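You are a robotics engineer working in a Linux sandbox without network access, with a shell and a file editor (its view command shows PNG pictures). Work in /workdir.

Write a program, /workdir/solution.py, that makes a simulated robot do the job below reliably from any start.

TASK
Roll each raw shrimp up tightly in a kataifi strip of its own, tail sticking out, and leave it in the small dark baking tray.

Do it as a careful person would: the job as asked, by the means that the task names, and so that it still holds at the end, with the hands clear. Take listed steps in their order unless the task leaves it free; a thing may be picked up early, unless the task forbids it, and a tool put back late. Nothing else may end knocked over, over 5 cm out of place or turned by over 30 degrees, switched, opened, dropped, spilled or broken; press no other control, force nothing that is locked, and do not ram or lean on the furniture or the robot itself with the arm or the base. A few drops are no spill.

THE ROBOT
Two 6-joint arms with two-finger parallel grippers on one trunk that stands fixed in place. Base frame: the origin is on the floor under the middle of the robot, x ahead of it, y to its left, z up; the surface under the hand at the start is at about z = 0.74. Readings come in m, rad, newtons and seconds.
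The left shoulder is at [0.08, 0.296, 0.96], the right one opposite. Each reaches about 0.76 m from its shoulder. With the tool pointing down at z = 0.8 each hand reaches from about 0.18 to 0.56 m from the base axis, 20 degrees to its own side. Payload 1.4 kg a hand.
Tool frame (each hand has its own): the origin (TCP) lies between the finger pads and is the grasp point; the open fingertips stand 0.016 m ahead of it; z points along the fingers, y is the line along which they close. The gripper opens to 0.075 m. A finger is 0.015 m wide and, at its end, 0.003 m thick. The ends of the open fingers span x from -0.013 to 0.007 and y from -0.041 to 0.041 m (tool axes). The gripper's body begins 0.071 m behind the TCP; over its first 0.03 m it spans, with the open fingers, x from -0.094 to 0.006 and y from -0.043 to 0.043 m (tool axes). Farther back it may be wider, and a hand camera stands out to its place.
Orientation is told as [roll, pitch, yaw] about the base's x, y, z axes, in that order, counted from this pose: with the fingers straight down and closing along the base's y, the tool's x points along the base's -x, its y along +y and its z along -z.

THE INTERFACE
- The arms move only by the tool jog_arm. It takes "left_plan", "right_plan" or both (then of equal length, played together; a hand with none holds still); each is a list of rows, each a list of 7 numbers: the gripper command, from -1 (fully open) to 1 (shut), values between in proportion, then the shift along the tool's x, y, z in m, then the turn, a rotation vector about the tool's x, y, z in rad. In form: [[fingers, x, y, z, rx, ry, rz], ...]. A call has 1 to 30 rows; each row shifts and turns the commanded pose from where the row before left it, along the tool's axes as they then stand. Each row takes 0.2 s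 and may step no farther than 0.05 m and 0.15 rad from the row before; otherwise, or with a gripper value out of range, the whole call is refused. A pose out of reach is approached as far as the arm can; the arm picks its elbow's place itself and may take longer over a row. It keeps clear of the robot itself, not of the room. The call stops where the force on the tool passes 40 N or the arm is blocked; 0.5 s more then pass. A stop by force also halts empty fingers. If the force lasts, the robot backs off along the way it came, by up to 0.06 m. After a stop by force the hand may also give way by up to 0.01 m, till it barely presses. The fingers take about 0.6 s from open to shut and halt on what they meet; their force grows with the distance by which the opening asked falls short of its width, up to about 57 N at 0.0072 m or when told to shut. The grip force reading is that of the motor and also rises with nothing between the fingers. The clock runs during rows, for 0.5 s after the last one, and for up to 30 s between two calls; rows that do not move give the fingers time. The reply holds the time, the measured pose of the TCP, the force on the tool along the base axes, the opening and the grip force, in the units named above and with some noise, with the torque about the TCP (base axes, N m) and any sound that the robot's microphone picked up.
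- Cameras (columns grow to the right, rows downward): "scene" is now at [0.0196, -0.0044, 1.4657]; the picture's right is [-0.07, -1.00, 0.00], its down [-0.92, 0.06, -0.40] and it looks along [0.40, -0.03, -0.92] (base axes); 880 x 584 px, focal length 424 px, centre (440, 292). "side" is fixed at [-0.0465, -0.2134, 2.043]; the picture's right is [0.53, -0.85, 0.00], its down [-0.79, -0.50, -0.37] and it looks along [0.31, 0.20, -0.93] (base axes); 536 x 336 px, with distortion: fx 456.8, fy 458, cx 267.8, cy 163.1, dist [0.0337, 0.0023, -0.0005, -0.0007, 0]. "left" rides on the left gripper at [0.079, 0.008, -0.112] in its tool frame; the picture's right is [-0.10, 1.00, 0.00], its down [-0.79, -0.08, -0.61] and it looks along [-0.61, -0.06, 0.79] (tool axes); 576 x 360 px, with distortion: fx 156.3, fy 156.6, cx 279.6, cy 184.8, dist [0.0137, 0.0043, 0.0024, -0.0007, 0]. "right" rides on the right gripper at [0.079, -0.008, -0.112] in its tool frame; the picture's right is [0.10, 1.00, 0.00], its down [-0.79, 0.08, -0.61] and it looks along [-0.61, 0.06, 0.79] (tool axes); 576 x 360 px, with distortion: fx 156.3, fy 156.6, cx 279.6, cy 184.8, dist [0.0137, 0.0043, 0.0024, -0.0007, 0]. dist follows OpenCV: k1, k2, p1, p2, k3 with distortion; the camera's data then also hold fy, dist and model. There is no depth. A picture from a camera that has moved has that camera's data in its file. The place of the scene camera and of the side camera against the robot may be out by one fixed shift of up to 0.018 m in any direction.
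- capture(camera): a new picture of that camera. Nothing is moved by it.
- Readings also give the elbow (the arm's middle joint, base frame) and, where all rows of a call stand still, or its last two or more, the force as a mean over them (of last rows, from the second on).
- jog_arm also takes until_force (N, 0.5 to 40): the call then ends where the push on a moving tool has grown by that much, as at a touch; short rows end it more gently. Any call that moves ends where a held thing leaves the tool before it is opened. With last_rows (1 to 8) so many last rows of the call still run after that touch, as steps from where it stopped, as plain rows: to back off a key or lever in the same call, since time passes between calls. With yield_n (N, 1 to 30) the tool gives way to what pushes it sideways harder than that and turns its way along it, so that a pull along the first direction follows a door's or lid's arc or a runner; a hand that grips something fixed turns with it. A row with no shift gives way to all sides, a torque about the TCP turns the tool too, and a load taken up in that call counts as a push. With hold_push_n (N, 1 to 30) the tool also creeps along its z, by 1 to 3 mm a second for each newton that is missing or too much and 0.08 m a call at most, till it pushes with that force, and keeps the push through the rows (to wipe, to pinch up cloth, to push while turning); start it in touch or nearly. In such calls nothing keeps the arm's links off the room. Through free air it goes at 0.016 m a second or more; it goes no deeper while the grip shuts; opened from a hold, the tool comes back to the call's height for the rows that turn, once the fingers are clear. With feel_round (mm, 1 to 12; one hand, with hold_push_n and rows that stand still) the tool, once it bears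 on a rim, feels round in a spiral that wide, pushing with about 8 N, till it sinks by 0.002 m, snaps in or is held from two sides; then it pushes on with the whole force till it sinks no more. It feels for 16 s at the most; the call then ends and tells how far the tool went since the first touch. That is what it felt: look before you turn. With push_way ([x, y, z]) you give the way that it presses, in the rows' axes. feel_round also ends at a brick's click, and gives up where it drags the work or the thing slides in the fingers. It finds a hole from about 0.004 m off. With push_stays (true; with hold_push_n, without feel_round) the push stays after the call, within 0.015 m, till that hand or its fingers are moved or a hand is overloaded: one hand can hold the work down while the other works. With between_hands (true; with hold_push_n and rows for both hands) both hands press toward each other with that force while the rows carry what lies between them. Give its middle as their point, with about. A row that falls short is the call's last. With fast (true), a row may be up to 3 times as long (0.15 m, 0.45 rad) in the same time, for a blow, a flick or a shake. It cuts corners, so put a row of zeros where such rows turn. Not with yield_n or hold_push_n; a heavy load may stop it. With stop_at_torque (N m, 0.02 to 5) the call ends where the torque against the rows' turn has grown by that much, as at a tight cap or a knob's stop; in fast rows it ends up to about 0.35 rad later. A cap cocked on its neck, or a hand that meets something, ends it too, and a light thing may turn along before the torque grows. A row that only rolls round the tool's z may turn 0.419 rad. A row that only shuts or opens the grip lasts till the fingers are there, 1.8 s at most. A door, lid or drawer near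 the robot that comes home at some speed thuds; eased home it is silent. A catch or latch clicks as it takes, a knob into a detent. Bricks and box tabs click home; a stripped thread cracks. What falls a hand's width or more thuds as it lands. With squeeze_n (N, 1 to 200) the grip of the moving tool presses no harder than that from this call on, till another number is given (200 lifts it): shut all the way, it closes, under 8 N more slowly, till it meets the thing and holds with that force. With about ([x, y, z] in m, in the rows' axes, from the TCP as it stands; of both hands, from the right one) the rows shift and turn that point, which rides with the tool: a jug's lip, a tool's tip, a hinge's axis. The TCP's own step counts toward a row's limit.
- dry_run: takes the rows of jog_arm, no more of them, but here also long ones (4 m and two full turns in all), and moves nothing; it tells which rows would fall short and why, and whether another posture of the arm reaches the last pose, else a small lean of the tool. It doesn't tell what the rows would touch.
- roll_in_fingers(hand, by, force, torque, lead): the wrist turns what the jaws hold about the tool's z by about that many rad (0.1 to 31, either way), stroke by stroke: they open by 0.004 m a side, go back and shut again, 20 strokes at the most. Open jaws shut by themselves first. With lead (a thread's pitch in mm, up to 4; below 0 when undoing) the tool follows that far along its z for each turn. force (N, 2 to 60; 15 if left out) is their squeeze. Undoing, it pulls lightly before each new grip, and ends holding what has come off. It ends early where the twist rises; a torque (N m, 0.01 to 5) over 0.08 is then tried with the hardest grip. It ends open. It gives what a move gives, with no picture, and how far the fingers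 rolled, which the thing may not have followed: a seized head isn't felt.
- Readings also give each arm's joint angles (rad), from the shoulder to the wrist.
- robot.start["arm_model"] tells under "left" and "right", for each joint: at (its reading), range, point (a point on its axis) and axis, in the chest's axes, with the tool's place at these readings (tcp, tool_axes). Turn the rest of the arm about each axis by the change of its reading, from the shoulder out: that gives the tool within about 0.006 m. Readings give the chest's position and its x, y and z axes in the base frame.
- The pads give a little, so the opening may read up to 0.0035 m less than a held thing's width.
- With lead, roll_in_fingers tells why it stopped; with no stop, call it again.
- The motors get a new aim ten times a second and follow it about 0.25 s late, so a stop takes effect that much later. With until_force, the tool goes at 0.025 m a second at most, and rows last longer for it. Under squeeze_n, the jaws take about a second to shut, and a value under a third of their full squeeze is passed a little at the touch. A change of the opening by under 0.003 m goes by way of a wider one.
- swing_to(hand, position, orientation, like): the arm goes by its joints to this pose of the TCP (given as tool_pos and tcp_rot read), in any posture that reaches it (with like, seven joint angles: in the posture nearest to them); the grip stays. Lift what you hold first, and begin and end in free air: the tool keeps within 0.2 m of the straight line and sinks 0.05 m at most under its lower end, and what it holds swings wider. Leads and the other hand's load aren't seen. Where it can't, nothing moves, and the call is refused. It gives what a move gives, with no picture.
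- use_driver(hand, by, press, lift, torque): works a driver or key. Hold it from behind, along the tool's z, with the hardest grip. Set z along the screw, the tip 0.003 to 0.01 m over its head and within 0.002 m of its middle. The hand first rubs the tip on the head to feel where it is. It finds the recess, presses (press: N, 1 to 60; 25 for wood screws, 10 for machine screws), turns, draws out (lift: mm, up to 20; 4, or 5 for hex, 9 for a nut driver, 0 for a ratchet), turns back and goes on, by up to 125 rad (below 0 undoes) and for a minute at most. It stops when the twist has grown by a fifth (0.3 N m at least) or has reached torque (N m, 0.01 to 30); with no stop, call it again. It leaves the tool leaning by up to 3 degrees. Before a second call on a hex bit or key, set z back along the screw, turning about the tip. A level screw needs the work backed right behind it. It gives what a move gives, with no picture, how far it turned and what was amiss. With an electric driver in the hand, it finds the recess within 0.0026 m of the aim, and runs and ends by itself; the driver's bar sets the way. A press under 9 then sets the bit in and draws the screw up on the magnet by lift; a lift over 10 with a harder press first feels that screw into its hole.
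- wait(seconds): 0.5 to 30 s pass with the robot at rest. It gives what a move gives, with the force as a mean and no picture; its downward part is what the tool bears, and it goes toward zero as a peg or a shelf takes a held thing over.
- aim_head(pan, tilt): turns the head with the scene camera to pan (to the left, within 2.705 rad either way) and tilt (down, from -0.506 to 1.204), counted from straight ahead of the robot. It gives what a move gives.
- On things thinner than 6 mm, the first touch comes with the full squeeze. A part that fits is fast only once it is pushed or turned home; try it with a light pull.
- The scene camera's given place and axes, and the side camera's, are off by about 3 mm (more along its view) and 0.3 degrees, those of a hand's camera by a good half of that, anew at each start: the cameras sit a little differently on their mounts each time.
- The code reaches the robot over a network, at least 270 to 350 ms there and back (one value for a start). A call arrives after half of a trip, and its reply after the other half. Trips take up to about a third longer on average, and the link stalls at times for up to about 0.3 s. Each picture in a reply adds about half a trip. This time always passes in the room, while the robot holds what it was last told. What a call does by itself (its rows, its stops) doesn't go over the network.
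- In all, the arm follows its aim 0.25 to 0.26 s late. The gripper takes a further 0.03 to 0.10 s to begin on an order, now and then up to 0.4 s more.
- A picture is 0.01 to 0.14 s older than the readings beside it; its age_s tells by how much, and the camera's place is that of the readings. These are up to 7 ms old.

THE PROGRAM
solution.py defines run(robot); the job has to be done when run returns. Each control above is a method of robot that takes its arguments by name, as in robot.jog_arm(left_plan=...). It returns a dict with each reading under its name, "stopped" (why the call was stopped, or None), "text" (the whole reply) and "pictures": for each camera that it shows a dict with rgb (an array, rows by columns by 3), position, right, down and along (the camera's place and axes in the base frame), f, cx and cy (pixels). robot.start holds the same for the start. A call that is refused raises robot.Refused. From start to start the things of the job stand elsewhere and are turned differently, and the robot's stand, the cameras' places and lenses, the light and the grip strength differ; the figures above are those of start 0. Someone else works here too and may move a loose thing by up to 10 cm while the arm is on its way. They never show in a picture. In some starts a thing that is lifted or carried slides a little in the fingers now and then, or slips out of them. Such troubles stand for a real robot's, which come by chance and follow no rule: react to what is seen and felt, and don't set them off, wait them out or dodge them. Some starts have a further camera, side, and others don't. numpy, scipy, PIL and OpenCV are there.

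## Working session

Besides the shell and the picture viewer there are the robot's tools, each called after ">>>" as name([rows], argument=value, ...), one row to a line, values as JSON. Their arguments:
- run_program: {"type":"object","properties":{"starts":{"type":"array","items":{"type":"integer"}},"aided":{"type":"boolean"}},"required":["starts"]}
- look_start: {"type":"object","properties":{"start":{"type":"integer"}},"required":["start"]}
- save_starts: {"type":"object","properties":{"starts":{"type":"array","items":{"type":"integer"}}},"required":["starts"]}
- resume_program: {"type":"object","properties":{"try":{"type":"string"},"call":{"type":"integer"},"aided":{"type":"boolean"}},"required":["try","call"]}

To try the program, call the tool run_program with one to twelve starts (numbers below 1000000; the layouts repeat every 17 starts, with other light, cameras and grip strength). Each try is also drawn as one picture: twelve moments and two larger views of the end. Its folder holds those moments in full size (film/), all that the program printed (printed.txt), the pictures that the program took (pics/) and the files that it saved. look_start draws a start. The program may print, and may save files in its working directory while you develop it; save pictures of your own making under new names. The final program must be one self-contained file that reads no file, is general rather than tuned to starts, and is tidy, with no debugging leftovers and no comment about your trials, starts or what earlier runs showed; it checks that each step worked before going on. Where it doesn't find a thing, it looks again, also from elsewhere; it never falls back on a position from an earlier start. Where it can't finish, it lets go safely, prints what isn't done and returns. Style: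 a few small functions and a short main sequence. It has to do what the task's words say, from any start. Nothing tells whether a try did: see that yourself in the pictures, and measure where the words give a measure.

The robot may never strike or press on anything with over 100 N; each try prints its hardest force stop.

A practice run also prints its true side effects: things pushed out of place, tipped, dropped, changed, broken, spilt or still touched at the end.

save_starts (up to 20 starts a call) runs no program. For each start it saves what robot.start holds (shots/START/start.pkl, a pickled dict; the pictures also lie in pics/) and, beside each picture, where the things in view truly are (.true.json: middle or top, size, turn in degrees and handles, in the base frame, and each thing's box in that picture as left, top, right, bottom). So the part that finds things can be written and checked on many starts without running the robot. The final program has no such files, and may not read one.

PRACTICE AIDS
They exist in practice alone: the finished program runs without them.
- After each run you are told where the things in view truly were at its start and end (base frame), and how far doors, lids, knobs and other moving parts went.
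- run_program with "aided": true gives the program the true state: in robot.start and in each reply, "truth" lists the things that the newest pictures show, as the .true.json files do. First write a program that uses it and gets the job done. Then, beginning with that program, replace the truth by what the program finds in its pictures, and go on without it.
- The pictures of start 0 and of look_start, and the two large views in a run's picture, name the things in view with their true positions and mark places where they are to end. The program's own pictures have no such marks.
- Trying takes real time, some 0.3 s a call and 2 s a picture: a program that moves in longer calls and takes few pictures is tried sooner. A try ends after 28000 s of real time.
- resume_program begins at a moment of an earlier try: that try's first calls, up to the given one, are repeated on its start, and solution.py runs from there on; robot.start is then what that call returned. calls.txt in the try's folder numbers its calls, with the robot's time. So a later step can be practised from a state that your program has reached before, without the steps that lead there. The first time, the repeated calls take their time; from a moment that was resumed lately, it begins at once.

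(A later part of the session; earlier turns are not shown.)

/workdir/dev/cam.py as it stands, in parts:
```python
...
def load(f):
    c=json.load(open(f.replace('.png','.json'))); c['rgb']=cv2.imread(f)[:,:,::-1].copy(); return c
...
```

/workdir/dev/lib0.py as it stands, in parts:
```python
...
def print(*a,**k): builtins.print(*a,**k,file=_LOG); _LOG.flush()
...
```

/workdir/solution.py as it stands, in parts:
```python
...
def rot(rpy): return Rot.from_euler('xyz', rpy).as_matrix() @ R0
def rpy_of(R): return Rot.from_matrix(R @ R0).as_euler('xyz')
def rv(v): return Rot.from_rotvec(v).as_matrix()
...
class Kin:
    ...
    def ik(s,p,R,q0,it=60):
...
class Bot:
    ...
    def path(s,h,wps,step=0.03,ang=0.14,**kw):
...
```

```bash
cd /workdir; cat runs/011*/log.txt | head -20 | cut -c1-300; cat > dev/an5.py <<'E'
import pickle,numpy as np,glob
np.set_printoptions(precision=2,suppress=True,linewidth=220)
D=[pickle.load(open(f,'rb')) for f in sorted(glob.glob('runs/011*/id.pkl'))]
for rows in zip(*D):
    tag=rows[0][0]; s=f'{tag:12s}'
    for _,qs,r,st in rows:
        e=[np.degrees(qs[-1]-np.array(x[1])) for x in r]
        if tag[0]=='j': j=int(tag[1]); s+=f'| {e[0][j]:6.2f} {e[1][j]:6.2f} '
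        else: s+='| '+' '.join(f'{x:5.1f}' for x in e[0][[0,1,3,4,5,6]])+f' ({e[1][4]:4.1f})'
    print(s)
E
python3 dev/an5.py
```

```text
j0 0.015    |   0.27   0.27 |  -0.15  -0.15 |   0.27   0.15 
j0 -0.015   |  -0.01  -0.01 |   0.08   0.08 |  -0.02   0.10 
j0 0.05     |  -0.30  -0.30 |   0.08   0.08 |   0.21   0.21 
j0 -0.05    |  -0.30  -0.30 |  -0.03   0.08 |   0.10   0.21 
j0 0.1      |   0.16  -0.01 |   0.25   0.14 |   0.27  -0.02 
j0 -0.1     |   0.27   0.50 |  -0.03   0.08 |  -0.13  -0.02 
j1 0.015    |  -0.70  -0.70 |  -0.37  -0.37 |  -0.30  -0.19 
j1 -0.015   |  -0.07  -0.12 |   0.20   0.20 |   0.04   0.04 
j1 0.05     |  -0.47  -0.35 |  -0.03  -0.03 |  -0.24  -0.13 
j1 -0.05    |   0.16   0.16 |   0.38   0.38 |   0.16   0.04 
j1 0.1      |  -0.41  -0.29 |   0.15   0.20 |  -0.30  -0.01 
j1 -0.1     |   0.85   0.56 |   0.78   0.60 |   0.56   0.44 
j3 0.015    |   0.37   0.20 |   0.19   0.19 |   0.50   0.38 
j3 -0.015   |  -0.09  -0.09 |   0.02   0.02 |   0.04   0.04 
j3 0.05     |   0.71   0.54 |   0.54   0.54 |   0.33   0.15 
j3 -0.05    |  -0.15   0.14 |  -0.09  -0.09 |  -0.13   0.04 
j3 0.1      |   0.31   0.20 |  -0.09  -0.32 |   0.33   0.21 
j3 -0.1     |  -0.15  -0.09 |  -0.95  -0.78 |  -0.07  -0.07 
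j4 0.015    |   0.50   0.32 |   0.47   0.35 |   0.50   0.38 
j4 -0.015   |  -0.88  -0.76 |  -0.79  -0.79 |  -0.65  -0.48 
j4 0.05     |   0.67   0.04 |   0.81   0.30 |   1.01   0.55 
j4 -0.05    |  -0.94  -0.48 |  -1.37  -0.96 |  -0.94  -0.65 
j4 0.1      |   1.13   0.10 |   1.16   0.30 |   1.41   0.50 
j4 -0.1     |  -1.68  -0.76 |  -1.59  -0.68 |  -1.17  -0.65 
j5 0.015    |   0.65   0.54 |   0.81   0.81 |   0.70   0.53 
j5 -0.015   |  -0.84  -0.84 |  -0.73  -0.62 |  -0.44  -0.16 
j5 0.05     |   1.06   0.65 |   0.87   0.47 |   0.87   0.36 
j5 -0.05    |  -1.12  -0.84 |  -1.14  -0.62 |  -0.62  -0.33 
j5 0.1      |   1.34   0.54 |   1.44   0.41 |   1.22   0.53 
j5 -0.1     |  -1.41  -0.72 |  -1.54  -0.62 |  -1.36  -0.44 
j6 0.015    |   0.63   0.23 |   1.01   0.60 |   0.61   0.50 
j6 -0.015   |  -0.80  -0.63 |  -0.83  -0.77 |  -0.53  -0.36 
j6 0.05     |   0.97   0.46 |   1.12   0.43 |   0.96   0.44 
j6 -0.05    |  -1.20  -0.75 |  -1.23  -0.66 |  -1.05  -0.53 
j6 0.1      |   1.32   0.34 |   1.52   0.83 |   1.42   0.44 
j6 -0.1     |  -1.03  -0.63 |  -1.46  -0.66 |  -1.05  -0.76 
j4 fast     |  -3.34  -0.25 |  -4.29  -1.48 |  -3.74  -1.11 
j4 -fast    |   3.25   0.27 |   2.30  -0.16 |   2.85   0.27 
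j5 fast     |   3.35   0.77 |   3.22   0.64 |   3.45   0.64 
j5 -fast    |  -3.41  -0.61 |  -1.77  -0.33 |  -3.31  -0.33 
j6 fast     |   3.26   0.57 |   1.81   0.43 |   3.42   0.61 
j6 -fast    |  -3.84  -0.80 |  -3.75  -0.94 |  -3.63  -0.65 
tilt 30 8   |   0.1   0.3   0.1   0.8  -0.6  -0.6 ( 0.0)|   0.1   0.5  -0.4   2.3  -1.0  -0.9 ( 0.3)|  -0.0   0.3  -0.2   2.8  -0.7  -1.0 ( 0.7)
tilt -35 8  |   0.1  -0.6   0.5  -2.9   1.5  -0.2 (-0.6)|  -0.2  -0.1   0.4  -3.3   1.4   0.1 (-1.3)|   0.1  -0.3   0.6  -3.1   1.3  -0.1 (-0.9)
tilt 30 4   |  -0.0   0.6  -0.4   1.6  -0.7  -0.8 ( 0.4)|  -0.1   0.5  -0.4   1.6  -0.9  -0.9 ( 0.8)|  -0.1   0.4  -0.0   1.5  -0.6  -0.8 ( 0.4)
tilt -35 4  |   0.1  -0.4   0.4  -1.7   1.1  -0.2 (-0.5)|   0.1   0.1   0.4  -1.6   0.6   0.2 (-0.8)|  -0.1  -0.4   0.5  -1.4   0.4  -0.1 (-0.7)
tilt -20 4  |   0.1  -0.1   0.1   0.9  -0.5   0.5 ( 0.5)|  -0.1   0.4  -0.1   1.3  -1.0   0.4 ( 0.1)|  -0.1   0.1  -0.0   1.6  -0.9   0.4 ( 0.5)
tilt 0 4    |  -0.2   0.2   0.0   1.5  -1.1  -0.9 ( 0.5)|  -0.2   0.3  -0.1   1.3  -1.0  -0.8 ( 0.1)|  -0.1   0.5  -0.3   1.5  -0.7  -1.0 ( 0.5)
tilt 15 4   |   0.0   0.1  -0.0   1.4  -0.8  -1.0 ( 0.2)|  -0.1   0.3  -0.1   1.1  -0.7  -0.8 ( 0.2)|  -0.1   0.2  -0.0   1.3  -0.7  -0.7 ( 0.2)
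tilt 30 4   |  -0.1   0.5  -0.3   1.8  -0.9  -0.9 ( 0.7)|  -0.2   0.5  -0.4   1.5  -0.9  -0.8 ( 0.5)|  -0.0   0.4  -0.2   1.5  -0.5  -0.7 ( 0.7)
tilt 15 4   |   0.2  -0.5   0.4  -1.5   0.8   0.8 (-0.4)|  -0.0  -0.1   0.3  -1.5   0.6   0.6 (-0.5)|   0.0  -0.7   0.9  -1.7   0.6   0.6 (-0.3)
tilt 0 4    |   0.1  -0.5   0.6  -1.1   0.6   0.3 (-0.4)|   0.2  -0.2   0.5  -1.9   0.9   0.5 (-0.8)|   0.1  -0.5   0.6  -1.7   0.8   0.4 (-0.5)
tilt -20 4  |  -0.0  -0.3   0.6  -2.0   0.7   0.4 (-0.8)|  -0.0   0.1   0.2  -1.0   0.6   0.6 (-0.7)|   0.1  -0.4   0.8  -2.1   1.0   0.5 (-0.9)
tilt -35 4  |  -0.0  -0.2   0.8  -2.4   0.8  -0.3 (-1.2)|  -0.0   0.3  -0.0  -1.3   0.7   0.1 (-0.9)|   0.2  -0.3   0.5  -2.1   1.0  -0.2 (-0.7)
tilt -20 8  |  -0.1   0.1  -0.1   2.5  -1.3   0.4 ( 0.4)|  -0.1   0.4  -0.2   1.3  -1.0   0.3 ( 0.5)|  -0.1   0.1  -0.0   2.6  -1.3   0.5 ( 0.5)
tilt 0 8    |  -0.2   0.3  -0.2   1.3  -0.8  -0.9 ( 0.1)|  -0.2   0.5  -0.3   1.3  -0.8  -1.0 ( 0.1)|  -0.2   0.3   0.0   2.0  -1.0  -0.8 (-0.0)
tilt 15 8   |   0.0   0.4  -0.4   2.3  -1.0  -0.8 ( 0.5)|  -0.0   0.6  -0.5   2.2  -0.9  -1.0 ( 0.4)|   0.0   0.4  -0.3   2.3  -0.9  -0.8 ( 0.5)
tilt 30 8   |  -0.1   0.6  -0.5   2.8  -1.0  -1.0 ( 0.8)|  -0.1   0.5  -0.3   1.3  -0.7  -1.0 ( 0.3)|  -0.1   0.3  -0.0   1.5  -0.5  -0.9 ( 0.2)
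tilt 15 8   |   0.1  -0.6   0.7  -2.5   1.0   0.8 (-0.7)|   0.1  -0.4   0.3  -1.5   0.9   0.8 (-0.5)|   0.0  -0.4   0.4  -2.4   0.9   0.8 (-0.4)
tilt 0 8    |   0.1  -0.4   0.4  -2.3   1.1   0.5 (-0.4)|   0.1  -0.3   0.4  -2.3   1.3   0.7 (-0.6)|   0.1  -0.3   0.4  -2.4   1.1   0.7 (-0.5)
tilt -20 8  |  -0.0  -0.1   0.2  -1.1   0.6   0.2 (-0.9)|  -0.0  -0.2   0.6  -2.8   1.2   0.4 (-0.7)|   0.1  -0.4   0.6  -2.5   1.0   0.7 (-0.3)
tilt -35 8  |  -0.2  -0.4   0.6  -2.2   0.8  -0.5 (-0.9)|  -0.0  -0.1   0.4  -3.1   1.5   0.1 (-1.0)|  -0.0  -0.3   0.8  -3.5   1.3  -0.1 (-1.3)
```

```bash
cd /workdir/dev; mkdir -p old; mv e[0-9]*.py old/ ; cat > p0_head.py <<'E'
"""Roll each shrimp up in its own kataifi strip and leave the rolls in the baking tray."""
import cv2
import numpy as np
from scipy import ndimage
from scipy.spatial.transform import Rotation

UP = np.array([0.0, 0.0, 1.0])
DOWN_POSE = np.diag([-1.0, 1.0, -1.0])
TIP = np.array([-0.003, 0.0, 0.016])       # middle of the fingertips in the tool frame
OPEN = 0.075
ROW_S = 0.2
LAG_S = np.array([0.07, 0.07, 0.07, 0.17, 0.17, 0.17])
STICTION = np.radians([0.08, 0.2, 0.15, 0.5, 0.5, 0.5])
rad = np.radians


def turn(vector):
    return Rotation.from_rotvec(vector).as_matrix()


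def turn_of(matrix):
    return Rotation.from_matrix(matrix).as_rotvec()


def unit(vector):
    return vector / np.linalg.norm(vector)


def heading(angle):
    return np.array([np.cos(angle), np.sin(angle), 0.0])


def squared_up(matrix):
    u, _, vt = np.linalg.svd(matrix)
    return u @ vt


def pose(point, yaw, tilt=0.0, lean=0.0):
    """Fingertip place and attitude: tilt leans the hand along its closing line, lean toward its camera."""
    return np.array([*point, yaw, tilt, lean], float)


def attitude(place):
    return Rotation.from_euler("ZXY", [place[3], -place[4], -place[5]]).as_matrix() @ DOWN_POSE

E
cat > p1_arm.py <<'E'

class Arm:
    """One arm, steered by where its fingertips truly are."""

    def __init__(self, robot, name):
        self.robot, self.name = robot, name
        self.side = 1 if name == "left" else -1
        model, chest = robot.start["arm_model"][name], np.array(robot.start["chest position"])
        self.used = np.linalg.norm(model["axis"], axis=1) > 0.5
        self.zero, self.limits, self.axes = (np.array(model[k])[self.used] for k in ("at", "range", "axis"))
        self.pivots = np.array(model["point"])[self.used] + chest
        self.tool = np.array(model["tcp"]) + chest, squared_up(np.array(model["tool_axes"]).T)
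        self.offset = np.zeros(6)          # true minus read joint angles
        self.sag = np.zeros(6)             # commanded minus reached joint angles
        self.opening = OPEN
        self.read(robot.start)
        self.restart()
        picture, (point, axes) = robot.start["pictures"][name], self.aim
        self.mount = axes.T @ (np.array(picture["position"]) - point), axes.T @ camera_axes(picture)

    def read(self, reply):
        self.joints = np.array(reply[self.name + "_joint angles"])[self.used]
        self.width = reply[self.name + "_width"]
        self.reply = reply

    def restart(self):
        """Go on from the measured pose, which a stop makes the commanded one."""
        axes = Rotation.from_euler("xyz", self.reply[self.name + "_tcp_rot"]).as_matrix() @ DOWN_POSE
        self.aim = np.array(self.reply[self.name + "_tool_pos"]), axes
        self.goal, self.going = self.joints, np.zeros(6)
        self.place = self.true_place()

    def forward(self, joints):
        """TCP, tool axes and Jacobian at these joint angles."""
        axes, shift, hinges = np.eye(3), np.zeros(3), []
        for axis, pivot, angle in zip(self.axes, self.pivots, joints - self.zero):
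            axis, pivot = unit(axes @ axis), axes @ pivot + shift
            step = turn(axis * angle)
            axes, shift = step @ axes, step @ (shift - pivot) + pivot
            hinges.append((axis, pivot))
        point = axes @ self.tool[0] + shift
        return point, axes @ self.tool[1], np.array([[*np.cross(a, point - p), *a] for a, p in hinges]).T

    def solve(self, place, seed):
        """Joint readings that bring the fingertips to this pose, and by how much they miss it."""
        want, weight, joints = attitude(place), np.repeat([1.0, 0.2], 3), seed
        for _ in range(40):
            point, axes, jacobian = self.forward(joints + self.offset)
            miss = weight * np.r_[place[:3] - want @ TIP - point, turn_of(want @ axes.T)]
            if np.linalg.norm(miss) < 2e-5:
                break
            jacobian = jacobian * weight[:, None]
            step = np.linalg.solve(jacobian.T @ jacobian + 1e-5 * np.eye(6), jacobian.T @ miss)
            step *= min(1.0, 0.3 / np.abs(step).max())
            joints = np.clip(joints + step, self.limits[:, 0] + 0.06, self.limits[:, 1] - 0.06)
        return joints, np.linalg.norm(miss)

    def true_place(self, joints=None):
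        joints = self.joints if joints is None else joints
        point, axes, _ = self.forward(joints + self.offset)
        yaw, tilt, lean = Rotation.from_matrix(axes @ DOWN_POSE).as_euler("ZXY")
        expected = joints[5] - joints[0]
        return pose(point + axes @ TIP, expected + (yaw - expected + np.pi) % (2 * np.pi) - np.pi, -tilt, -lean)

    def plan(self, places, openings, step, swing):
        """Joint goals and openings, one for each row, along straight legs through these poses."""
        goals, widths, last, width = [self.goal], [self.opening], self.place, self.opening
        for place, opening in zip(places, openings):
            leg = place - last
            count = int(np.ceil(max(np.linalg.norm(leg[:3]) / step, np.linalg.norm(leg[3:]) / swing, 1e-9)))
            for share in np.arange(1, count + 1) / count:
                goals.append(self.solve(last + share * leg, goals[-1])[0])
                widths.append(width + share * (opening - width) if opening and width else opening)
            last, width = place, opening
        return np.array(goals + goals[-1:]), widths + widths[-1:]

    def rows(self, goals, widths):
        """Rows that lead each joint by its lag and its friction, so that the fingertips keep to the path."""
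        speeds = np.gradient(np.vstack([goals[:1], goals, goals[-1:]]), ROW_S, axis=0)[1:-1]
        rows = []
        for goal, speed, width in zip(goals, speeds, widths):
            self.going = np.clip(self.going + speed * ROW_S / STICTION, -1, 1)
            point, axes, _ = self.forward(goal + LAG_S * speed + STICTION * self.going + self.sag)
            shift, swing = self.aim[1].T @ (point - self.aim[0]), turn_of(self.aim[1].T @ axes)
            parts = int(max(np.linalg.norm(shift) / 0.049, np.linalg.norm(swing) / 0.148)) + 1
            for part in range(parts):
                piece = turn(swing * part / parts).T @ shift / parts
                rows.append([1 - 2 * width / OPEN, *map(float, piece), *map(float, swing / parts)])
            self.aim = point, axes
        return rows

    def play(self, rows, **options):
        for first in range(0, len(rows), 30):
            self.read(self.robot.jog_arm(**{self.name + "_plan": rows[first:first + 30]}, **options))
            if self.reply["stopped"] or "short" in self.reply["text"]:
                note("STOP", self.name, self.reply["stopped"], [l for l in self.reply["text"].split("\n") if "short" in l])
                self.restart()
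                return False
        return True

    def move(self, *places, opening=None, step=0.03, swing=0.1, free=True):
        """Move through the poses; an opening of 0 keeps the grip shut. True if nothing stopped the move."""
        openings = np.broadcast_to(self.opening if opening is None else opening, len(places))
        goals, widths = self.plan(places, openings, step, swing)
        self.goal, self.place, self.opening = goals[-1], places[-1], float(openings[-1])
        if not self.play(self.rows(goals, [float(w) for w in widths])):
            return False
        if free:
            self.sag += 0.4 * np.clip(self.goal - self.joints, -0.02, 0.02)
        return True

    def grip(self, opening, force=200):
        """Set the opening; 0 shuts with this force. Returns the width reached."""
        self.opening = opening
        self.play([[1 - 2 * opening / OPEN] + [0.0] * 6] * 2, squeeze_n=force)
        return self.width

    def picture(self):
        reply = self.robot.capture(camera=self.name)
        self.read(reply)
        return reply["pictures"][self.name]


def camera_axes(picture):
    return squared_up(np.array([picture["right"], picture["down"], picture["along"]], float).T)

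E
cat > dbg.py <<'E'
import pickle, builtins
np.set_printoptions(precision=4, suppress=True, linewidth=200)
_LOG=open('log.txt','w')
def note(*a): builtins.print(*a,file=_LOG); _LOG.flush()
def things(reply,name):
    t=reply['truth']; t=t['things'] if isinstance(t,dict) else t
    return [x for x in t if name in x['name'] and 'centre' in x]
E
cat > e11.py <<'E'
def run(robot):
    L,R=Arm(robot,'left'),Arm(robot,'right'); data=[]
    home=lambda a: pose([0.28,a.side*0.30,0.99],0)
    R.move(home(R)); L.move(home(L)); robot.aim_head(pan=0.0,tilt=1.05); rep=robot.capture(camera='scene')
    data.append(('scene',None,rep['pictures']['scene'],rep['truth'],None))
    bd=things(rep,'board')[0]; bc=np.array(bd['centre']); by=rad(bd['yaw']+90); tray=np.array(things(rep,'tray')[0]['centre'])
    def shot(a,p,tag,**kw):
        if a.solve(p,a.goal)[1]>1e-3: note('skip',tag,p); return
        a.move(p,**kw); e=np.degrees(a.goal-a.joints); d=(a.true_place()-p)[:3]*1000; pic=a.picture()
        note(a.name,tag,'e',e.round(1),'d',d.round(1),'later',np.degrees(a.goal-a.joints).round(1),((a.true_place()-p)[:3]*1000).round(1))
        data.append((a.name,a.joints,pic,a.reply['truth'],a.width)); pickle.dump(data,open('data.pkl','wb'))
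    for a in (L,R):
        y=bc[1]+a.side*0.065; x=np.clip(bc[0]-0.03,0.34,0.42); yaw=by-a.side*np.pi/2
        shot(a,pose([x,y,0.88],yaw,0,rad(15)),'high')
        for ph,sw in ((0,.1),(-35,.1),(20,.1),(-35,.05),(-10,.05),(20,.05)):
            shot(a,pose([x,y,0.81],yaw,a.side*rad(ph),rad(15)),f'tilt{ph}',swing=sw,opening=0.035)
        shot(a,pose([x+0.06,y,0.80],yaw,0,rad(25)),'far',opening=0.016)
        shot(a,pose([x-0.03,y,0.80],yaw,-a.side*rad(40),rad(5)),'near',opening=0.02)
        shot(a,pose([x,y,0.87],yaw,0,0),'up',opening=OPEN)
        if a is L:
            for s in things(rep,'raw'):
                c=np.array(s['centre']); yw=rad((s['yaw']+110)%180-110); az=np.arctan2(c[1]-0.3,c[0]-0.06)
                for h in (0.10,0.045):
                    p=pose(c+h*UP,yw)
                    for k in np.arange(0,50,5):
                        Rm=turn(np.cross(heading(az),UP)*rad(k))@attitude(pose(c,yw)); e=Rotation.from_matrix(Rm@DOWN_POSE).as_euler('ZXY'); p=pose(c+h*UP,e[0],-e[1],-e[2])
                        if a.solve(p,a.goal)[1]<1e-3: break
                    shot(a,p,f'shrimp{k}',opening=0.05)
                a.move(a.place+np.r_[0.06*UP,0,0,0])
        else:
            for dx in (-0.04,0.04): shot(a,pose([tray[0]+dx,tray[1],0.82],np.pi/2,0,0),'tray')
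        a.move(home(a))
E
cat p0_head.py p1_arm.py dbg.py e11.py > ../solution.py
cat > fake.py <<'E'
"""kinematic stand-in for the robot: catches slips of the pen before a real run"""
import pickle,sys,json,glob,os,numpy as np
from scipy.spatial.transform import Rotation as Rot
sys.path.insert(0,'/workdir/dev'); from lib0 import Kin,rot,rv,rpy_of
class Fake:
    class Refused(Exception): pass
    def __init__(s,n):
        s.start=pickle.load(open(f'/workdir/shots/{n}/start.pkl','rb')); T={}
        for f in glob.glob(f'/workdir/shots/{n}/pics/*.true.json'):
            for t in json.load(open(f))['things']: T[(t['name'],tuple(t.get('centre',t.get('top'))))]=t
        s.start['truth']=list(T.values()); s.st=dict(s.start); s.t=0
        s.K={h:Kin(s.start['arm_model'][h],np.array(s.start['chest position'])) for h in('left','right')}
        s.c={h:(np.array(s.start[h+'_tool_pos']),rot(s.start[h+'_tcp_rot'])) for h in s.K}
    def jog_arm(s,left_plan=None,right_plan=None,**kw):
        for h,pl in(('left',left_plan),('right',right_plan)):
            if pl is None: continue
            assert 1<=len(pl)<=30; p,R=s.c[h]; q=s.st[h+'_joint angles']
            for r in pl:
                assert -1<=r[0]<=1 and np.linalg.norm(r[1:4])<=0.05 and np.linalg.norm(r[4:])<=0.15,r
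                p=p+R@r[1:4]; R=R@rv(r[4:]); q,e=s.K[h].ik(p,R,q)
                if e>1e-3: print('UNREACH',h,p,e)
            s.c[h]=p,R; s.st.update({h+'_joint angles':list(q),h+'_tool_pos':list(p),h+'_tcp_rot':list(rpy_of(R)),h+'_width':max(0.02 if r[0]==1 else 0,(1-r[0])/2*0.075)}); s.t+=0.2*len(pl)+0.8
        s.st['time_s']=s.t; s.st['text']=''; return dict(s.st)
    def capture(s,camera): return dict(s.st)
    def aim_head(s,**k): return dict(s.st)
    def wait(s,**k): return dict(s.st)
if __name__=='__main__':
    os.makedirs('/tmp/f',exist_ok=True); os.chdir('/tmp/f')
    for n in sys.argv[1:]:
        g={}; exec(open('/workdir/solution.py').read(),g); r=Fake(int(n)); g['run'](r); print(n,'time',r.t)
E
time python3 fake.py 2 13; cat /tmp/f/log.txt | cut -c1-150
```

```text
2 time 80.0
13 time 94.00000000000001
left high e [-0.  -0.1  0.1  0.7  0.7  0.7] d [ 2.9 -3.7 -0. ] later [-0.  -0.1  0.1  0.7  0.7  0.7] [ 2.9 -3.7 -0. ]
left tilt0 e [-0.  -0.1 -0.2  0.4  0.4  0.4] d [-0.3 -1.4 -1.2] later [-0.  -0.1 -0.2  0.4  0.4  0.4] [-0.3 -1.4 -1.2]
left tilt-35 e [-0.   0.4 -0.1  0.3 -0.7 -0.7] d [1.1 1.7 1.9] later [-0.   0.4 -0.1  0.3 -0.7 -0.7] [1.1 1.7 1.9]
left tilt20 e [ 0.1 -0.2  0.2 -0.8  0.6  0.5] d [-2.5 -0.1  0.8] later [ 0.1 -0.2  0.2 -0.8  0.6  0.5] [-2.5 -0.1  0.8]
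left tilt-35 e [-0.1  0.3 -0.2  0.5 -0.7 -0.6] d [1.4 1.  2. ] later [-0.1  0.3 -0.2  0.5 -0.7 -0.6] [1.4 1.  2. ]
left tilt-10 e [ 0.1 -0.2  0.2 -0.7  0.6  0.6] d [-2.2 -0.3 -0.9] later [ 0.1 -0.2  0.2 -0.7  0.6  0.6] [-2.2 -0.3 -0.9]
left tilt20 e [ 0.1 -0.1  0.1 -0.4  0.4  0.3] d [-1.3 -0.3  0.2] later [ 0.1 -0.1  0.1 -0.4  0.4  0.3] [-1.3 -0.3  0.2]
left far e [ 0.   0.3 -0.2  0.7  0.2  0.2] d [ 2.7 -1.   1.4] later [ 0.   0.3 -0.2  0.7  0.2  0.2] [ 2.7 -1.   1.4]
left near e [-0.1 -0.2 -0.1  0.4 -0.9 -0.9] d [0.2 1.7 0.2] later [-0.1 -0.2 -0.1  0.4 -0.9 -0.9] [0.2 1.7 0.2]
left up e [ 0.1 -0.1  0.2 -0.7  0.5  0.5] d [-2.1  0.1  0.1] later [ 0.1 -0.1  0.2 -0.7  0.5  0.5] [-2.1  0.1  0.1]
left shrimp0 e [ 0.  -0.1  0.1  0.6  0.3 -0.7] d [ 2.9 -0.6 -0.3] later [ 0.  -0.1  0.1  0.6  0.3 -0.7] [ 2.9 -0.6 -0.3]
left shrimp0 e [ 0.  -0.  -0.2  0.3  0.2 -0.4] d [-0.4 -0.7 -1.1] later [ 0.  -0.  -0.2  0.3  0.2 -0.4] [-0.4 -0.7 -1.1]
left shrimp0 e [-0.1 -0.2  0.1 -0.5  0.1  0.8] d [-1.  -1.2 -0.7] later [-0.1 -0.2  0.1 -0.5  0.1  0.8] [-1.  -1.2 -0.7]
left shrimp0 e [-0.1 -0.1 -0.2  0.7  0.   0.5] d [ 1.8 -0.5 -1.6] later [-0.1 -0.1 -0.2  0.7  0.   0.5] [ 1.8 -0.5 -1.6]
right high e [-0.1 -0.3  0.1 -0.3  0.5  0.3] d [-2.6  0.7 -1.8] later [-0.1 -0.3  0.1 -0.3  0.5  0.3] [-2.6  0.7 -1.8]
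right tilt0 e [-0.1 -0.2 -0.2  0.8  0.3  0.2] d [ 0.1  2.4 -2.1] later [-0.1 -0.2 -0.2  0.8  0.3  0.2] [ 0.1  2.4 -2.1]
right tilt-35 e [-0.   0.3 -0.1  0.5 -0.8  0.1] d [ 2.2 -0.   3.5] later [-0.   0.3 -0.1  0.5 -0.8  0.1] [ 2.2 -0.   3.5]
right tilt20 e [ 0.1 -0.2  0.2 -0.7  0.5  0.1] d [-2.1 -1.3  0.1] later [ 0.1 -0.2  0.2 -0.7  0.5  0.1] [-2.1 -1.3  0.1]
right tilt-35 e [-0.1  0.3 -0.2  0.6 -0.7  0. ] d [1.8 0.5 3. ] later [-0.1  0.3 -0.2  0.6 -0.7  0. ] [1.8 0.5 3. ]
right tilt-10 e [ 0.1 -0.2  0.2 -0.7  0.6 -0.6] d [-2.6 -1.2 -1.7] later [ 0.1 -0.2  0.2 -0.7  0.6 -0.6] [-2.6 -1.2 -1.7]
right tilt20 e [ 0.1 -0.1  0.1 -0.4  0.4  0.3] d [-1.2 -0.6 -0.1] later [ 0.1 -0.1  0.1 -0.4  0.4  0.3] [-1.2 -0.6 -0.1]
right far e [ 0.   0.3 -0.2  0.8 -0.8  0.2] d [ 4.3 -0.2  1.8] later [ 0.   0.3 -0.2  0.8 -0.8  0.2] [ 4.3 -0.2  1.8]
right near e [-0.1 -0.2 -0.1  0.5 -0.5 -0.9] d [-0.3  0.1 -1.2] later [-0.1 -0.2 -0.1  0.5 -0.5 -0.9] [-0.3  0.1 -1.2]
right up e [ 0.1 -0.1  0.2 -0.7  0.7  0.5] d [-2.6 -1.   0. ] later [ 0.1 -0.1  0.2 -0.7  0.7  0.5] [-2.6 -1.   0. ]
right tray e [ 0.   0.3 -0.2  0.6  0.4  0.3] d [1.6 2.  0.6] later [ 0.   0.3 -0.2  0.6  0.4  0.3] [1.6 2.  0.6]
right tray e [ 0.  -0.2  0.2 -0.7  0.3  0.2] d [-2.2 -0.3 -0.5] later [ 0.  -0.2  0.2 -0.7  0.3  0.2] [-2.2 -0.3 -0.5]
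real	0m1.944s
user	0m1.929s
sys	0m0.100s
```

>>> run_program(starts=[0,2,7,10,13,15], aided=true)

```text
start 0: the program crashed; ended at 12 s after 6 calls; force stops 0; side effects: none; picture: runs/012_start0/film.png
truly, at the start (base frame, m): small dark baking tray top [0.34, -0.235, 0.744], turned -90.0 degrees; buttered kataifi strip middle [0.333, 0.093, 0.763], its own corners [[0.219, 0.114, 0.761], [0.218, 0.074, 0.761], [0.449, 0.074, 0.763], [0.449, 0.109, 0.763]], 100% lying open; buttered kataifi strip middle [0.331, -0.037, 0.763], its own corners [[0.216, -0.017, 0.761], [0.217, -0.054, 0.761], [0.445, -0.058, 0.763], [0.448, -0.019, 0.763]], 100% lying open; straightened raw shrimp middle [0.297, 0.328, 0.755], turned -34.0 degrees; straightened raw shrimp middle [0.473, 0.328, 0.75], turned -76.0 degrees; pastry board middle [0.363, 0.027, 0.751], turned -91.0 degrees; blue shrimp dish middle [0.289, 0.304, 0.746], turned -83.0 degrees; small dark baking tray middle [0.34, -0.235, 0.747], turned -90.0 degrees; recipe leaflet middle [0.612, 0.05, 0.873], turned -89.0 degrees
truly, at the end (base frame, m): small dark baking tray top [0.34, -0.235, 0.744], turned -90.0 degrees; buttered kataifi strip middle [0.333, 0.093, 0.763], its own corners [[0.219, 0.114, 0.761], [0.218, 0.074, 0.761], [0.449, 0.074, 0.763], [0.449, 0.109, 0.763]], 100% lying open; buttered kataifi strip middle [0.331, -0.037, 0.763], its own corners [[0.216, -0.017, 0.761], [0.217, -0.054, 0.761], [0.445, -0.058, 0.763], [0.448, -0.019, 0.763]], 100% lying open; straightened raw shrimp middle [0.297, 0.328, 0.755], turned -34.0 degrees; straightened raw shrimp middle [0.473, 0.328, 0.75], turned -76.0 degrees; pastry board middle [0.363, 0.027, 0.751],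 turned -91.0 degrees; blue shrimp dish middle [0.289, 0.304, 0.746], turned -83.0 degrees; recipe leaflet middle [0.612, 0.05, 0.873], turned -89.0 degrees; small dark baking tray middle [0.34, -0.235, 0.747], turned -90.0 degrees; sealed dough carton middle [0.6, -0.328, 0.765], turned -94.0 degrees
Traceback (most recent call last):
  File "solution.py", line 192, in run
    shot(a,pose([x,y,0.88],yaw,0,rad(15)),'high')
    ~~~~^^^^^^^^^^^^^^^^^^^^^^^^^^^^^^^^^^^^^^^^^
  File "solution.py", line 187, in shot
    a.move(p,**kw); e=np.degrees(a.goal-a.joints); d=(a.true_place()-p)[:3]*1000; pic=a.picture()
                                                                                      ~~~~~~~~~^^
  File "solution.py", line 165, in picture
    self.read(reply)
    ~~~~~~~~~^^^^^^^
  File "solution.py", line 67, in read
    self.joints = np.array(reply[self.name + "_joint angles"])[self.used]
                           ~~~~~^^^^^^^^^^^^^^^^^^^^^^^^^^^^^
KeyError: 'left_joint angles'

start 2: the program crashed; ended at 12 s after 6 calls; force stops 0; side effects: none; picture: runs/012_start2/film.png
truly, at the start (base frame, m): small dark baking tray top [0.49, -0.385, 0.744], turned -90.0 degrees; buttered kataifi strip middle [0.463, -0.051, 0.763], its own corners [[0.349, -0.026, 0.761], [0.347, -0.066, 0.761], [0.577, -0.074, 0.763], [0.579, -0.038, 0.763]], 100% lying open; buttered kataifi strip middle [0.457, -0.181, 0.763], its own corners [[0.342, -0.156, 0.761], [0.342, -0.194, 0.761], [0.569, -0.205, 0.763], [0.573, -0.166, 0.763]], 100% lying open; straightened raw shrimp middle [0.664, 0.167, 0.75], turned -136.0 degrees; straightened raw shrimp middle [0.418, 0.185, 0.755], turned 17.0 degrees; blue shrimp dish middle [0.434, 0.151,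 0.746], turned -98.0 degrees; pastry board middle [0.491, -0.117, 0.751], turned -93.0 degrees; small dark baking tray middle [0.49, -0.385, 0.747], turned -90.0 degrees
truly, at the end (base frame, m): small dark baking tray top [0.49, -0.385, 0.744], turned -90.0 degrees; buttered kataifi strip middle [0.463, -0.051, 0.763], its own corners [[0.349, -0.026, 0.761], [0.347, -0.066, 0.761], [0.577, -0.074, 0.763], [0.579, -0.038, 0.763]], 100% lying open; buttered kataifi strip middle [0.457, -0.181, 0.763], its own corners [[0.342, -0.156, 0.761], [0.342, -0.194, 0.761], [0.569, -0.205, 0.763], [0.573, -0.166, 0.763]], 100% lying open; straightened raw shrimp middle [0.664, 0.167, 0.75], turned -136.0 degrees; straightened raw shrimp middle [0.418, 0.185, 0.755], turned 17.0 degrees; pastry board middle [0.491, -0.117, 0.751], turned -93.0 degrees; blue shrimp dish middle [0.434, 0.151, 0.746], turned -98.0 degrees; recipe leaflet middle [0.76, -0.115, 0.873], turned -88.0 degrees; small dark baking tray middle [0.49, -0.385, 0.747], turned -90.0 degrees
Traceback (most recent call last):
  File "solution.py", line 192, in run
    shot(a,pose([x,y,0.88],yaw,0,rad(15)),'high')
    ~~~~^^^^^^^^^^^^^^^^^^^^^^^^^^^^^^^^^^^^^^^^^
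  File "solution.py", line 187, in shot
    a.move(p,**kw); e=np.degrees(a.goal-a.joints); d=(a.true_place()-p)[:3]*1000; pic=a.picture()
                                                                                      ~~~~~~~~~^^
  File "solution.py", line 165, in picture
    self.read(reply)
    ~~~~~~~~~^^^^^^^
  File "solution.py", line 67, in read
    self.joints = np.array(reply[self.name + "_joint angles"])[self.used]
                           ~~~~~^^^^^^^^^^^^^^^^^^^^^^^^^^^^^
KeyError: 'left_joint angles'

start 7: the program crashed; ended at 12 s after 6 calls; force stops 0; side effects: none; picture: runs/012_start7/film.png
truly, at the start (base frame, m): small dark baking tray top [0.49, -0.385, 0.744], turned -90.0 degrees; buttered kataifi strip middle [0.439, -0.016, 0.763], its own corners [[0.325, 0.013, 0.761], [0.322, -0.027, 0.761], [0.552, -0.042, 0.763], [0.555, -0.006, 0.763]], 100% lying open; buttered kataifi strip middle [0.428, -0.145, 0.763], its own corners [[0.314, -0.117, 0.761], [0.314, -0.154, 0.761], [0.54, -0.172, 0.763], [0.545, -0.134, 0.763]], 100% lying open; straightened raw shrimp middle [0.498, 0.246, 0.756], turned -158.0 degrees; straightened raw shrimp middle [0.368, 0.177, 0.75], turned 135.0 degrees; pastry board middle [0.464, -0.083, 0.751], turned -95.0 degrees; blue shrimp dish middle [0.529, 0.192, 0.746], turned -85.0 degrees; small dark baking tray middle [0.49, -0.385, 0.747], turned -90.0 degrees
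truly, at the end (base frame, m): small dark baking tray top [0.49, -0.385, 0.744], turned -90.0 degrees; buttered kataifi strip middle [0.439, -0.016, 0.763], its own corners [[0.325, 0.013, 0.761], [0.322, -0.027, 0.761], [0.552, -0.042, 0.763], [0.555, -0.006, 0.763]], 100% lying open; buttered kataifi strip middle [0.428, -0.145, 0.763], its own corners [[0.314, -0.117, 0.761], [0.314, -0.154, 0.761], [0.54, -0.172, 0.763], [0.545, -0.134, 0.763]], 100% lying open; straightened raw shrimp middle [0.498, 0.246, 0.756], turned -158.0 degrees; straightened raw shrimp middle [0.368, 0.177, 0.75], turned 135.0 degrees; pastry board middle [0.464, -0.083, 0.751], turned -95.0 degrees; blue shrimp dish middle [0.529, 0.192, 0.746], turned -85.0 degrees; recipe leaflet middle [0.751, 0.014, 0.873], turned -94.0 degrees; small dark baking tray middle [0.49, -0.385, 0.747], turned -90.0 degrees
Traceback (most recent call last):
  File "solution.py", line 192, in run
    shot(a,pose([x,y,0.88],yaw,0,rad(15)),'high')
    ~~~~^^^^^^^^^^^^^^^^^^^^^^^^^^^^^^^^^^^^^^^^^
  File "solution.py", line 187, in shot
    a.move(p,**kw); e=np.degrees(a.goal-a.joints); d=(a.true_place()-p)[:3]*1000; pic=a.picture()
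                                                                                      ~~~~~~~~~^^
  File "solution.py", line 165, in picture
    self.read(reply)
    ~~~~~~~~~^^^^^^^
  File "solution.py", line 67, in read
    self.joints = np.array(reply[self.name + "_joint angles"])[self.used]
                           ~~~~~^^^^^^^^^^^^^^^^^^^^^^^^^^^^^
KeyError: 'left_joint angles'

start 10: the program crashed; ended at 11 s after 6 calls; force stops 0; side effects: none; picture: runs/012_start10/film.png
truly, at the start (base frame, m): small dark baking tray top [0.39, -0.335, 0.744], turned -90.0 degrees; buttered kataifi strip middle [0.318, 0.009, 0.763], its own corners [[0.201, 0.02, 0.761], [0.204, -0.02, 0.761], [0.434, -0.001, 0.763], [0.432, 0.035, 0.763]], 100% lying open; buttered kataifi strip middle [0.326, -0.121, 0.763], its own corners [[0.21, -0.11, 0.761], [0.214, -0.147, 0.761], [0.441, -0.132, 0.763], [0.441, -0.093, 0.763]], 100% lying open; straightened raw shrimp middle [0.255, 0.18, 0.75], turned -62.0 degrees; straightened raw shrimp middle [0.569, 0.24, 0.75], turned -107.0 degrees; blue shrimp dish middle [0.39, 0.22, 0.746], turned -90.0 degrees; pastry board middle [0.353, -0.054, 0.751], turned -86.0 degrees; small dark baking tray middle [0.39, -0.335, 0.747], turned -90.0 degrees; recipe leaflet middle [0.617, -0.04, 0.873], turned -91.0 degrees
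truly, at the end (base frame, m): small dark baking tray top [0.39, -0.335, 0.744], turned -90.0 degrees; buttered kataifi strip middle [0.318, 0.009, 0.763], its own corners [[0.201, 0.02, 0.761], [0.204, -0.02, 0.761], [0.434, -0.001, 0.763], [0.432, 0.035, 0.763]], 100% lying open; buttered kataifi strip middle [0.326, -0.121, 0.763], its own corners [[0.21, -0.11, 0.761], [0.214, -0.147, 0.761], [0.441, -0.132, 0.763], [0.441, -0.093, 0.763]], 100% lying open; straightened raw shrimp middle [0.255, 0.18, 0.75], turned -62.0 degrees; straightened raw shrimp middle [0.569, 0.24, 0.75], turned -107.0 degrees; pastry board middle [0.353, -0.054, 0.751], turned -86.0 degrees; blue shrimp dish middle [0.39, 0.22, 0.746], turned -90.0 degrees; recipe leaflet middle [0.617, -0.04, 0.873], turned -91.0 degrees; small dark baking tray middle [0.39, -0.335, 0.747], turned -90.0 degrees
Traceback (most recent call last):
  File "solution.py", line 192, in run
    shot(a,pose([x,y,0.88],yaw,0,rad(15)),'high')
    ~~~~^^^^^^^^^^^^^^^^^^^^^^^^^^^^^^^^^^^^^^^^^
  File "solution.py", line 187, in shot
    a.move(p,**kw); e=np.degrees(a.goal-a.joints); d=(a.true_place()-p)[:3]*1000; pic=a.picture()
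                                                                                      ~~~~~~~~~^^
  File "solution.py", line 165, in picture
    self.read(reply)
    ~~~~~~~~~^^^^^^^
  File "solution.py", line 67, in read
    self.joints = np.array(reply[self.name + "_joint angles"])[self.used]
                           ~~~~~^^^^^^^^^^^^^^^^^^^^^^^^^^^^^
KeyError: 'left_joint angles'

start 13: the program crashed; ended at 12 s after 6 calls; force stops 0; side effects: none; picture: runs/012_start13/film.png
truly, at the start (base frame, m): small dark baking tray top [0.39, -0.185, 0.744], turned -90.0 degrees; buttered kataifi strip middle [0.36, 0.178, 0.763], its own corners [[0.245, 0.201, 0.761], [0.244, 0.161, 0.761], [0.475, 0.157, 0.763], [0.476, 0.192, 0.763]], 100% lying open; buttered kataifi strip middle [0.355, 0.048, 0.763], its own corners [[0.24, 0.071, 0.761], [0.241, 0.034, 0.761], [0.468, 0.025, 0.763], [0.472, 0.064, 0.763]], 100% lying open; straightened raw shrimp middle [0.335, 0.368, 0.756], turned -42.0 degrees; straightened raw shrimp middle [0.426, 0.38, 0.755], turned -85.0 degrees; pastry board middle [0.388, 0.112, 0.751], turned -92.0 degrees; blue shrimp dish middle [0.392, 0.376, 0.746], turned -81.0 degrees; small dark baking tray middle [0.39, -0.185, 0.747], turned -90.0 degrees; recipe leaflet middle [0.65, 0.107, 0.873], turned -88.0 degrees
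truly, at the end (base frame, m): small dark baking tray top [0.39, -0.185, 0.744], turned -90.0 degrees; buttered kataifi strip middle [0.36, 0.178, 0.763], its own corners [[0.245, 0.201, 0.761], [0.244, 0.161, 0.761], [0.475, 0.157, 0.763], [0.476, 0.192, 0.763]], 100% lying open; buttered kataifi strip middle [0.355, 0.048, 0.763], its own corners [[0.24, 0.071, 0.761], [0.241, 0.034, 0.761], [0.468, 0.025, 0.763], [0.472, 0.064, 0.763]], 100% lying open; straightened raw shrimp middle [0.335, 0.368, 0.756], turned -42.0 degrees; straightened raw shrimp middle [0.426, 0.38, 0.755], turned -85.0 degrees; pastry board middle [0.388, 0.112, 0.751], turned -92.0 degrees; blue shrimp dish middle [0.392, 0.376, 0.746], turned -81.0 degrees; recipe leaflet middle [0.65, 0.107, 0.873], turned -88.0 degrees; small dark baking tray middle [0.39, -0.185, 0.747], turned -90.0 degrees; sealed dough carton middle [0.65, -0.278, 0.765], turned -94.0 degrees
Traceback (most recent call last):
  File "solution.py", line 192, in run
    shot(a,pose([x,y,0.88],yaw,0,rad(15)),'high')
    ~~~~^^^^^^^^^^^^^^^^^^^^^^^^^^^^^^^^^^^^^^^^^
  File "solution.py", line 187, in shot
    a.move(p,**kw); e=np.degrees(a.goal-a.joints); d=(a.true_place()-p)[:3]*1000; pic=a.picture()
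                                                                                      ~~~~~~~~~^^
  File "solution.py", line 165, in picture
    self.read(reply)
    ~~~~~~~~~^^^^^^^
  File "solution.py", line 67, in read
    self.joints = np.array(reply[self.name + "_joint angles"])[self.used]
                           ~~~~~^^^^^^^^^^^^^^^^^^^^^^^^^^^^^
KeyError: 'left_joint angles'

start 15: the program crashed; ended at 12 s after 6 calls; force stops 0; side effects: none; picture: runs/012_start15/film.png
truly, at the start (base frame, m): small dark baking tray top [0.49, -0.285, 0.744], turned -90.0 degrees; buttered kataifi strip middle [0.424, 0.05, 0.763], its own corners [[0.308, 0.066, 0.761], [0.309, 0.026, 0.761], [0.54, 0.036, 0.763], [0.539, 0.072, 0.763]], 100% lying open; buttered kataifi strip middle [0.427, -0.08, 0.763], its own corners [[0.311, -0.064, 0.761], [0.314, -0.101, 0.761], [0.541, -0.095, 0.763], [0.543, -0.056, 0.763]], 100% lying open; straightened raw shrimp middle [0.409, 0.26, 0.755], turned 48.0 degrees; straightened raw shrimp middle [0.615, 0.235, 0.75], turned 66.0 degrees; pastry board middle [0.457, -0.014, 0.751], turned -88.0 degrees; blue shrimp dish middle [0.437, 0.282, 0.746], turned -107.0 degrees; small dark baking tray middle [0.49, -0.285, 0.747], turned -90.0 degrees; recipe leaflet middle [0.759, 0.0, 0.873], turned -90.0 degrees
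truly, at the end (base frame, m): small dark baking tray top [0.49, -0.285, 0.744], turned -90.0 degrees; buttered kataifi strip middle [0.424, 0.05, 0.763], its own corners [[0.308, 0.066, 0.761], [0.309, 0.026, 0.761], [0.54, 0.036, 0.763], [0.539, 0.072, 0.763]], 100% lying open; buttered kataifi strip middle [0.427, -0.08, 0.763], its own corners [[0.311, -0.064, 0.761], [0.314, -0.101, 0.761], [0.541, -0.095, 0.763], [0.543, -0.056, 0.763]], 100% lying open; straightened raw shrimp middle [0.409, 0.26, 0.755], turned 48.0 degrees; straightened raw shrimp middle [0.615, 0.235, 0.75], turned 66.0 degrees; pastry board middle [0.457, -0.014, 0.751], turned -88.0 degrees; blue shrimp dish middle [0.437, 0.282, 0.746], turned -107.0 degrees; small dark baking tray middle [0.49, -0.285, 0.747], turned -90.0 degrees; recipe leaflet middle [0.759, 0.0, 0.873], turned -90.0 degrees
Traceback (most recent call last):
  File "solution.py", line 192, in run
    shot(a,pose([x,y,0.88],yaw,0,rad(15)),'high')
    ~~~~^^^^^^^^^^^^^^^^^^^^^^^^^^^^^^^^^^^^^^^^^
  File "solution.py", line 187, in shot
    a.move(p,**kw); e=np.degrees(a.goal-a.joints); d=(a.true_place()-p)[:3]*1000; pic=a.picture()
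                                                                                      ~~~~~~~~~^^
  File "solution.py", line 165, in picture
    self.read(reply)
    ~~~~~~~~~^^^^^^^
  File "solution.py", line 67, in read
    self.joints = np.array(reply[self.name + "_joint angles"])[self.used]
                           ~~~~~^^^^^^^^^^^^^^^^^^^^^^^^^^^^^
KeyError: 'left_joint angles'
```

```bash
cd /workdir; cat runs/012_start13/log.txt | sed -E 's/ +/ /g' | cut -c1-130; grep -h -E "STOP|skip" runs/012*/log.txt | cut -c1-200
```

```text
(no output)
```

```bash
cd /workdir/dev; python3 - <<'E'
s=open('p1_arm.py').read()
s=s.replace('''        reply = self.robot.capture(camera=self.name)
        self.read(reply)
        return reply["pictures"][self.name]
''','''        """A new picture; its camera pose also tells where the joints have come to rest."""
        picture = self.robot.capture(camera=self.name)["pictures"][self.name]
        axes = camera_axes(picture) @ self.mount[1].T
        point, before, jacobian = self.forward(self.joints)
        change = np.r_[picture["position"] - axes @ self.mount[0] - point, turn_of(axes @ before.T)]
        self.joints = self.joints + np.linalg.solve(jacobian.T @ jacobian + 1e-6 * np.eye(6), jacobian.T @ change)
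        return picture
''')
open('p1_arm.py','w').write(s)
s=open('e11.py').read().replace("def run(robot)","def main(robot)").replace("a.reply['truth']","robot.truth")
open('e11.py','w').write(s)
s=open('fake.py').read().replace("    def capture(s,camera): return dict(s.st)","""    def capture(s,camera):
        c=dict(s.start['pictures'][camera])
        if camera in s.c:
            p0,R0=np.array(s.start[camera+'_tool_pos']),rot(s.start[camera+'_tcp_rot']); p,R=s.c[camera]; Q=R@R0.T
            c['position']=p+Q@(c['position']-p0)
            for k in('right','down','along'): c[k]=Q@c[k]
        return {'pictures':{camera:c},'truth':s.start['truth'],'text':'','stopped':None}""")
open('fake.py','w').write(s)
E
cat >> dbg.py <<'E'
class Spy:
    def __init__(s,r): s.r=r; s.start=r.start; s.Refused=r.Refused; s.truth=r.start.get('truth'); s.t=0
    def __getattr__(s,n):
        def f(**k):
            rep=getattr(s.r,n)(**k)
            if rep.get('truth') is not None: s.truth=rep['truth']
            s.t=rep.get('time_s',s.t); return rep
        return f
def run(robot):
    try: main(Spy(robot))
    except Exception:
        import traceback; note(traceback.format_exc()); builtins.print('EXC')
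E
cat p0_head.py p1_arm.py dbg.py e11.py > ../solution.py; python3 fake.py 2 13; tail -2 /tmp/f/log.txt
```

```text
2 time 80.0
13 time 94.00000000000001
right tray e [ 0.   0.3 -0.2  0.6  0.4  0.3] d [1.6 2.  0.6] later [ 0.   0.3 -0.2  0.6  0.4  0.3] [1.6 2.  0.6]
right tray e [ 0.  -0.2  0.2 -0.7  0.3  0.2] d [-2.2 -0.3 -0.5] later [ 0.  -0.2  0.2 -0.7  0.3  0.2] [-2.2 -0.3 -0.5]
```

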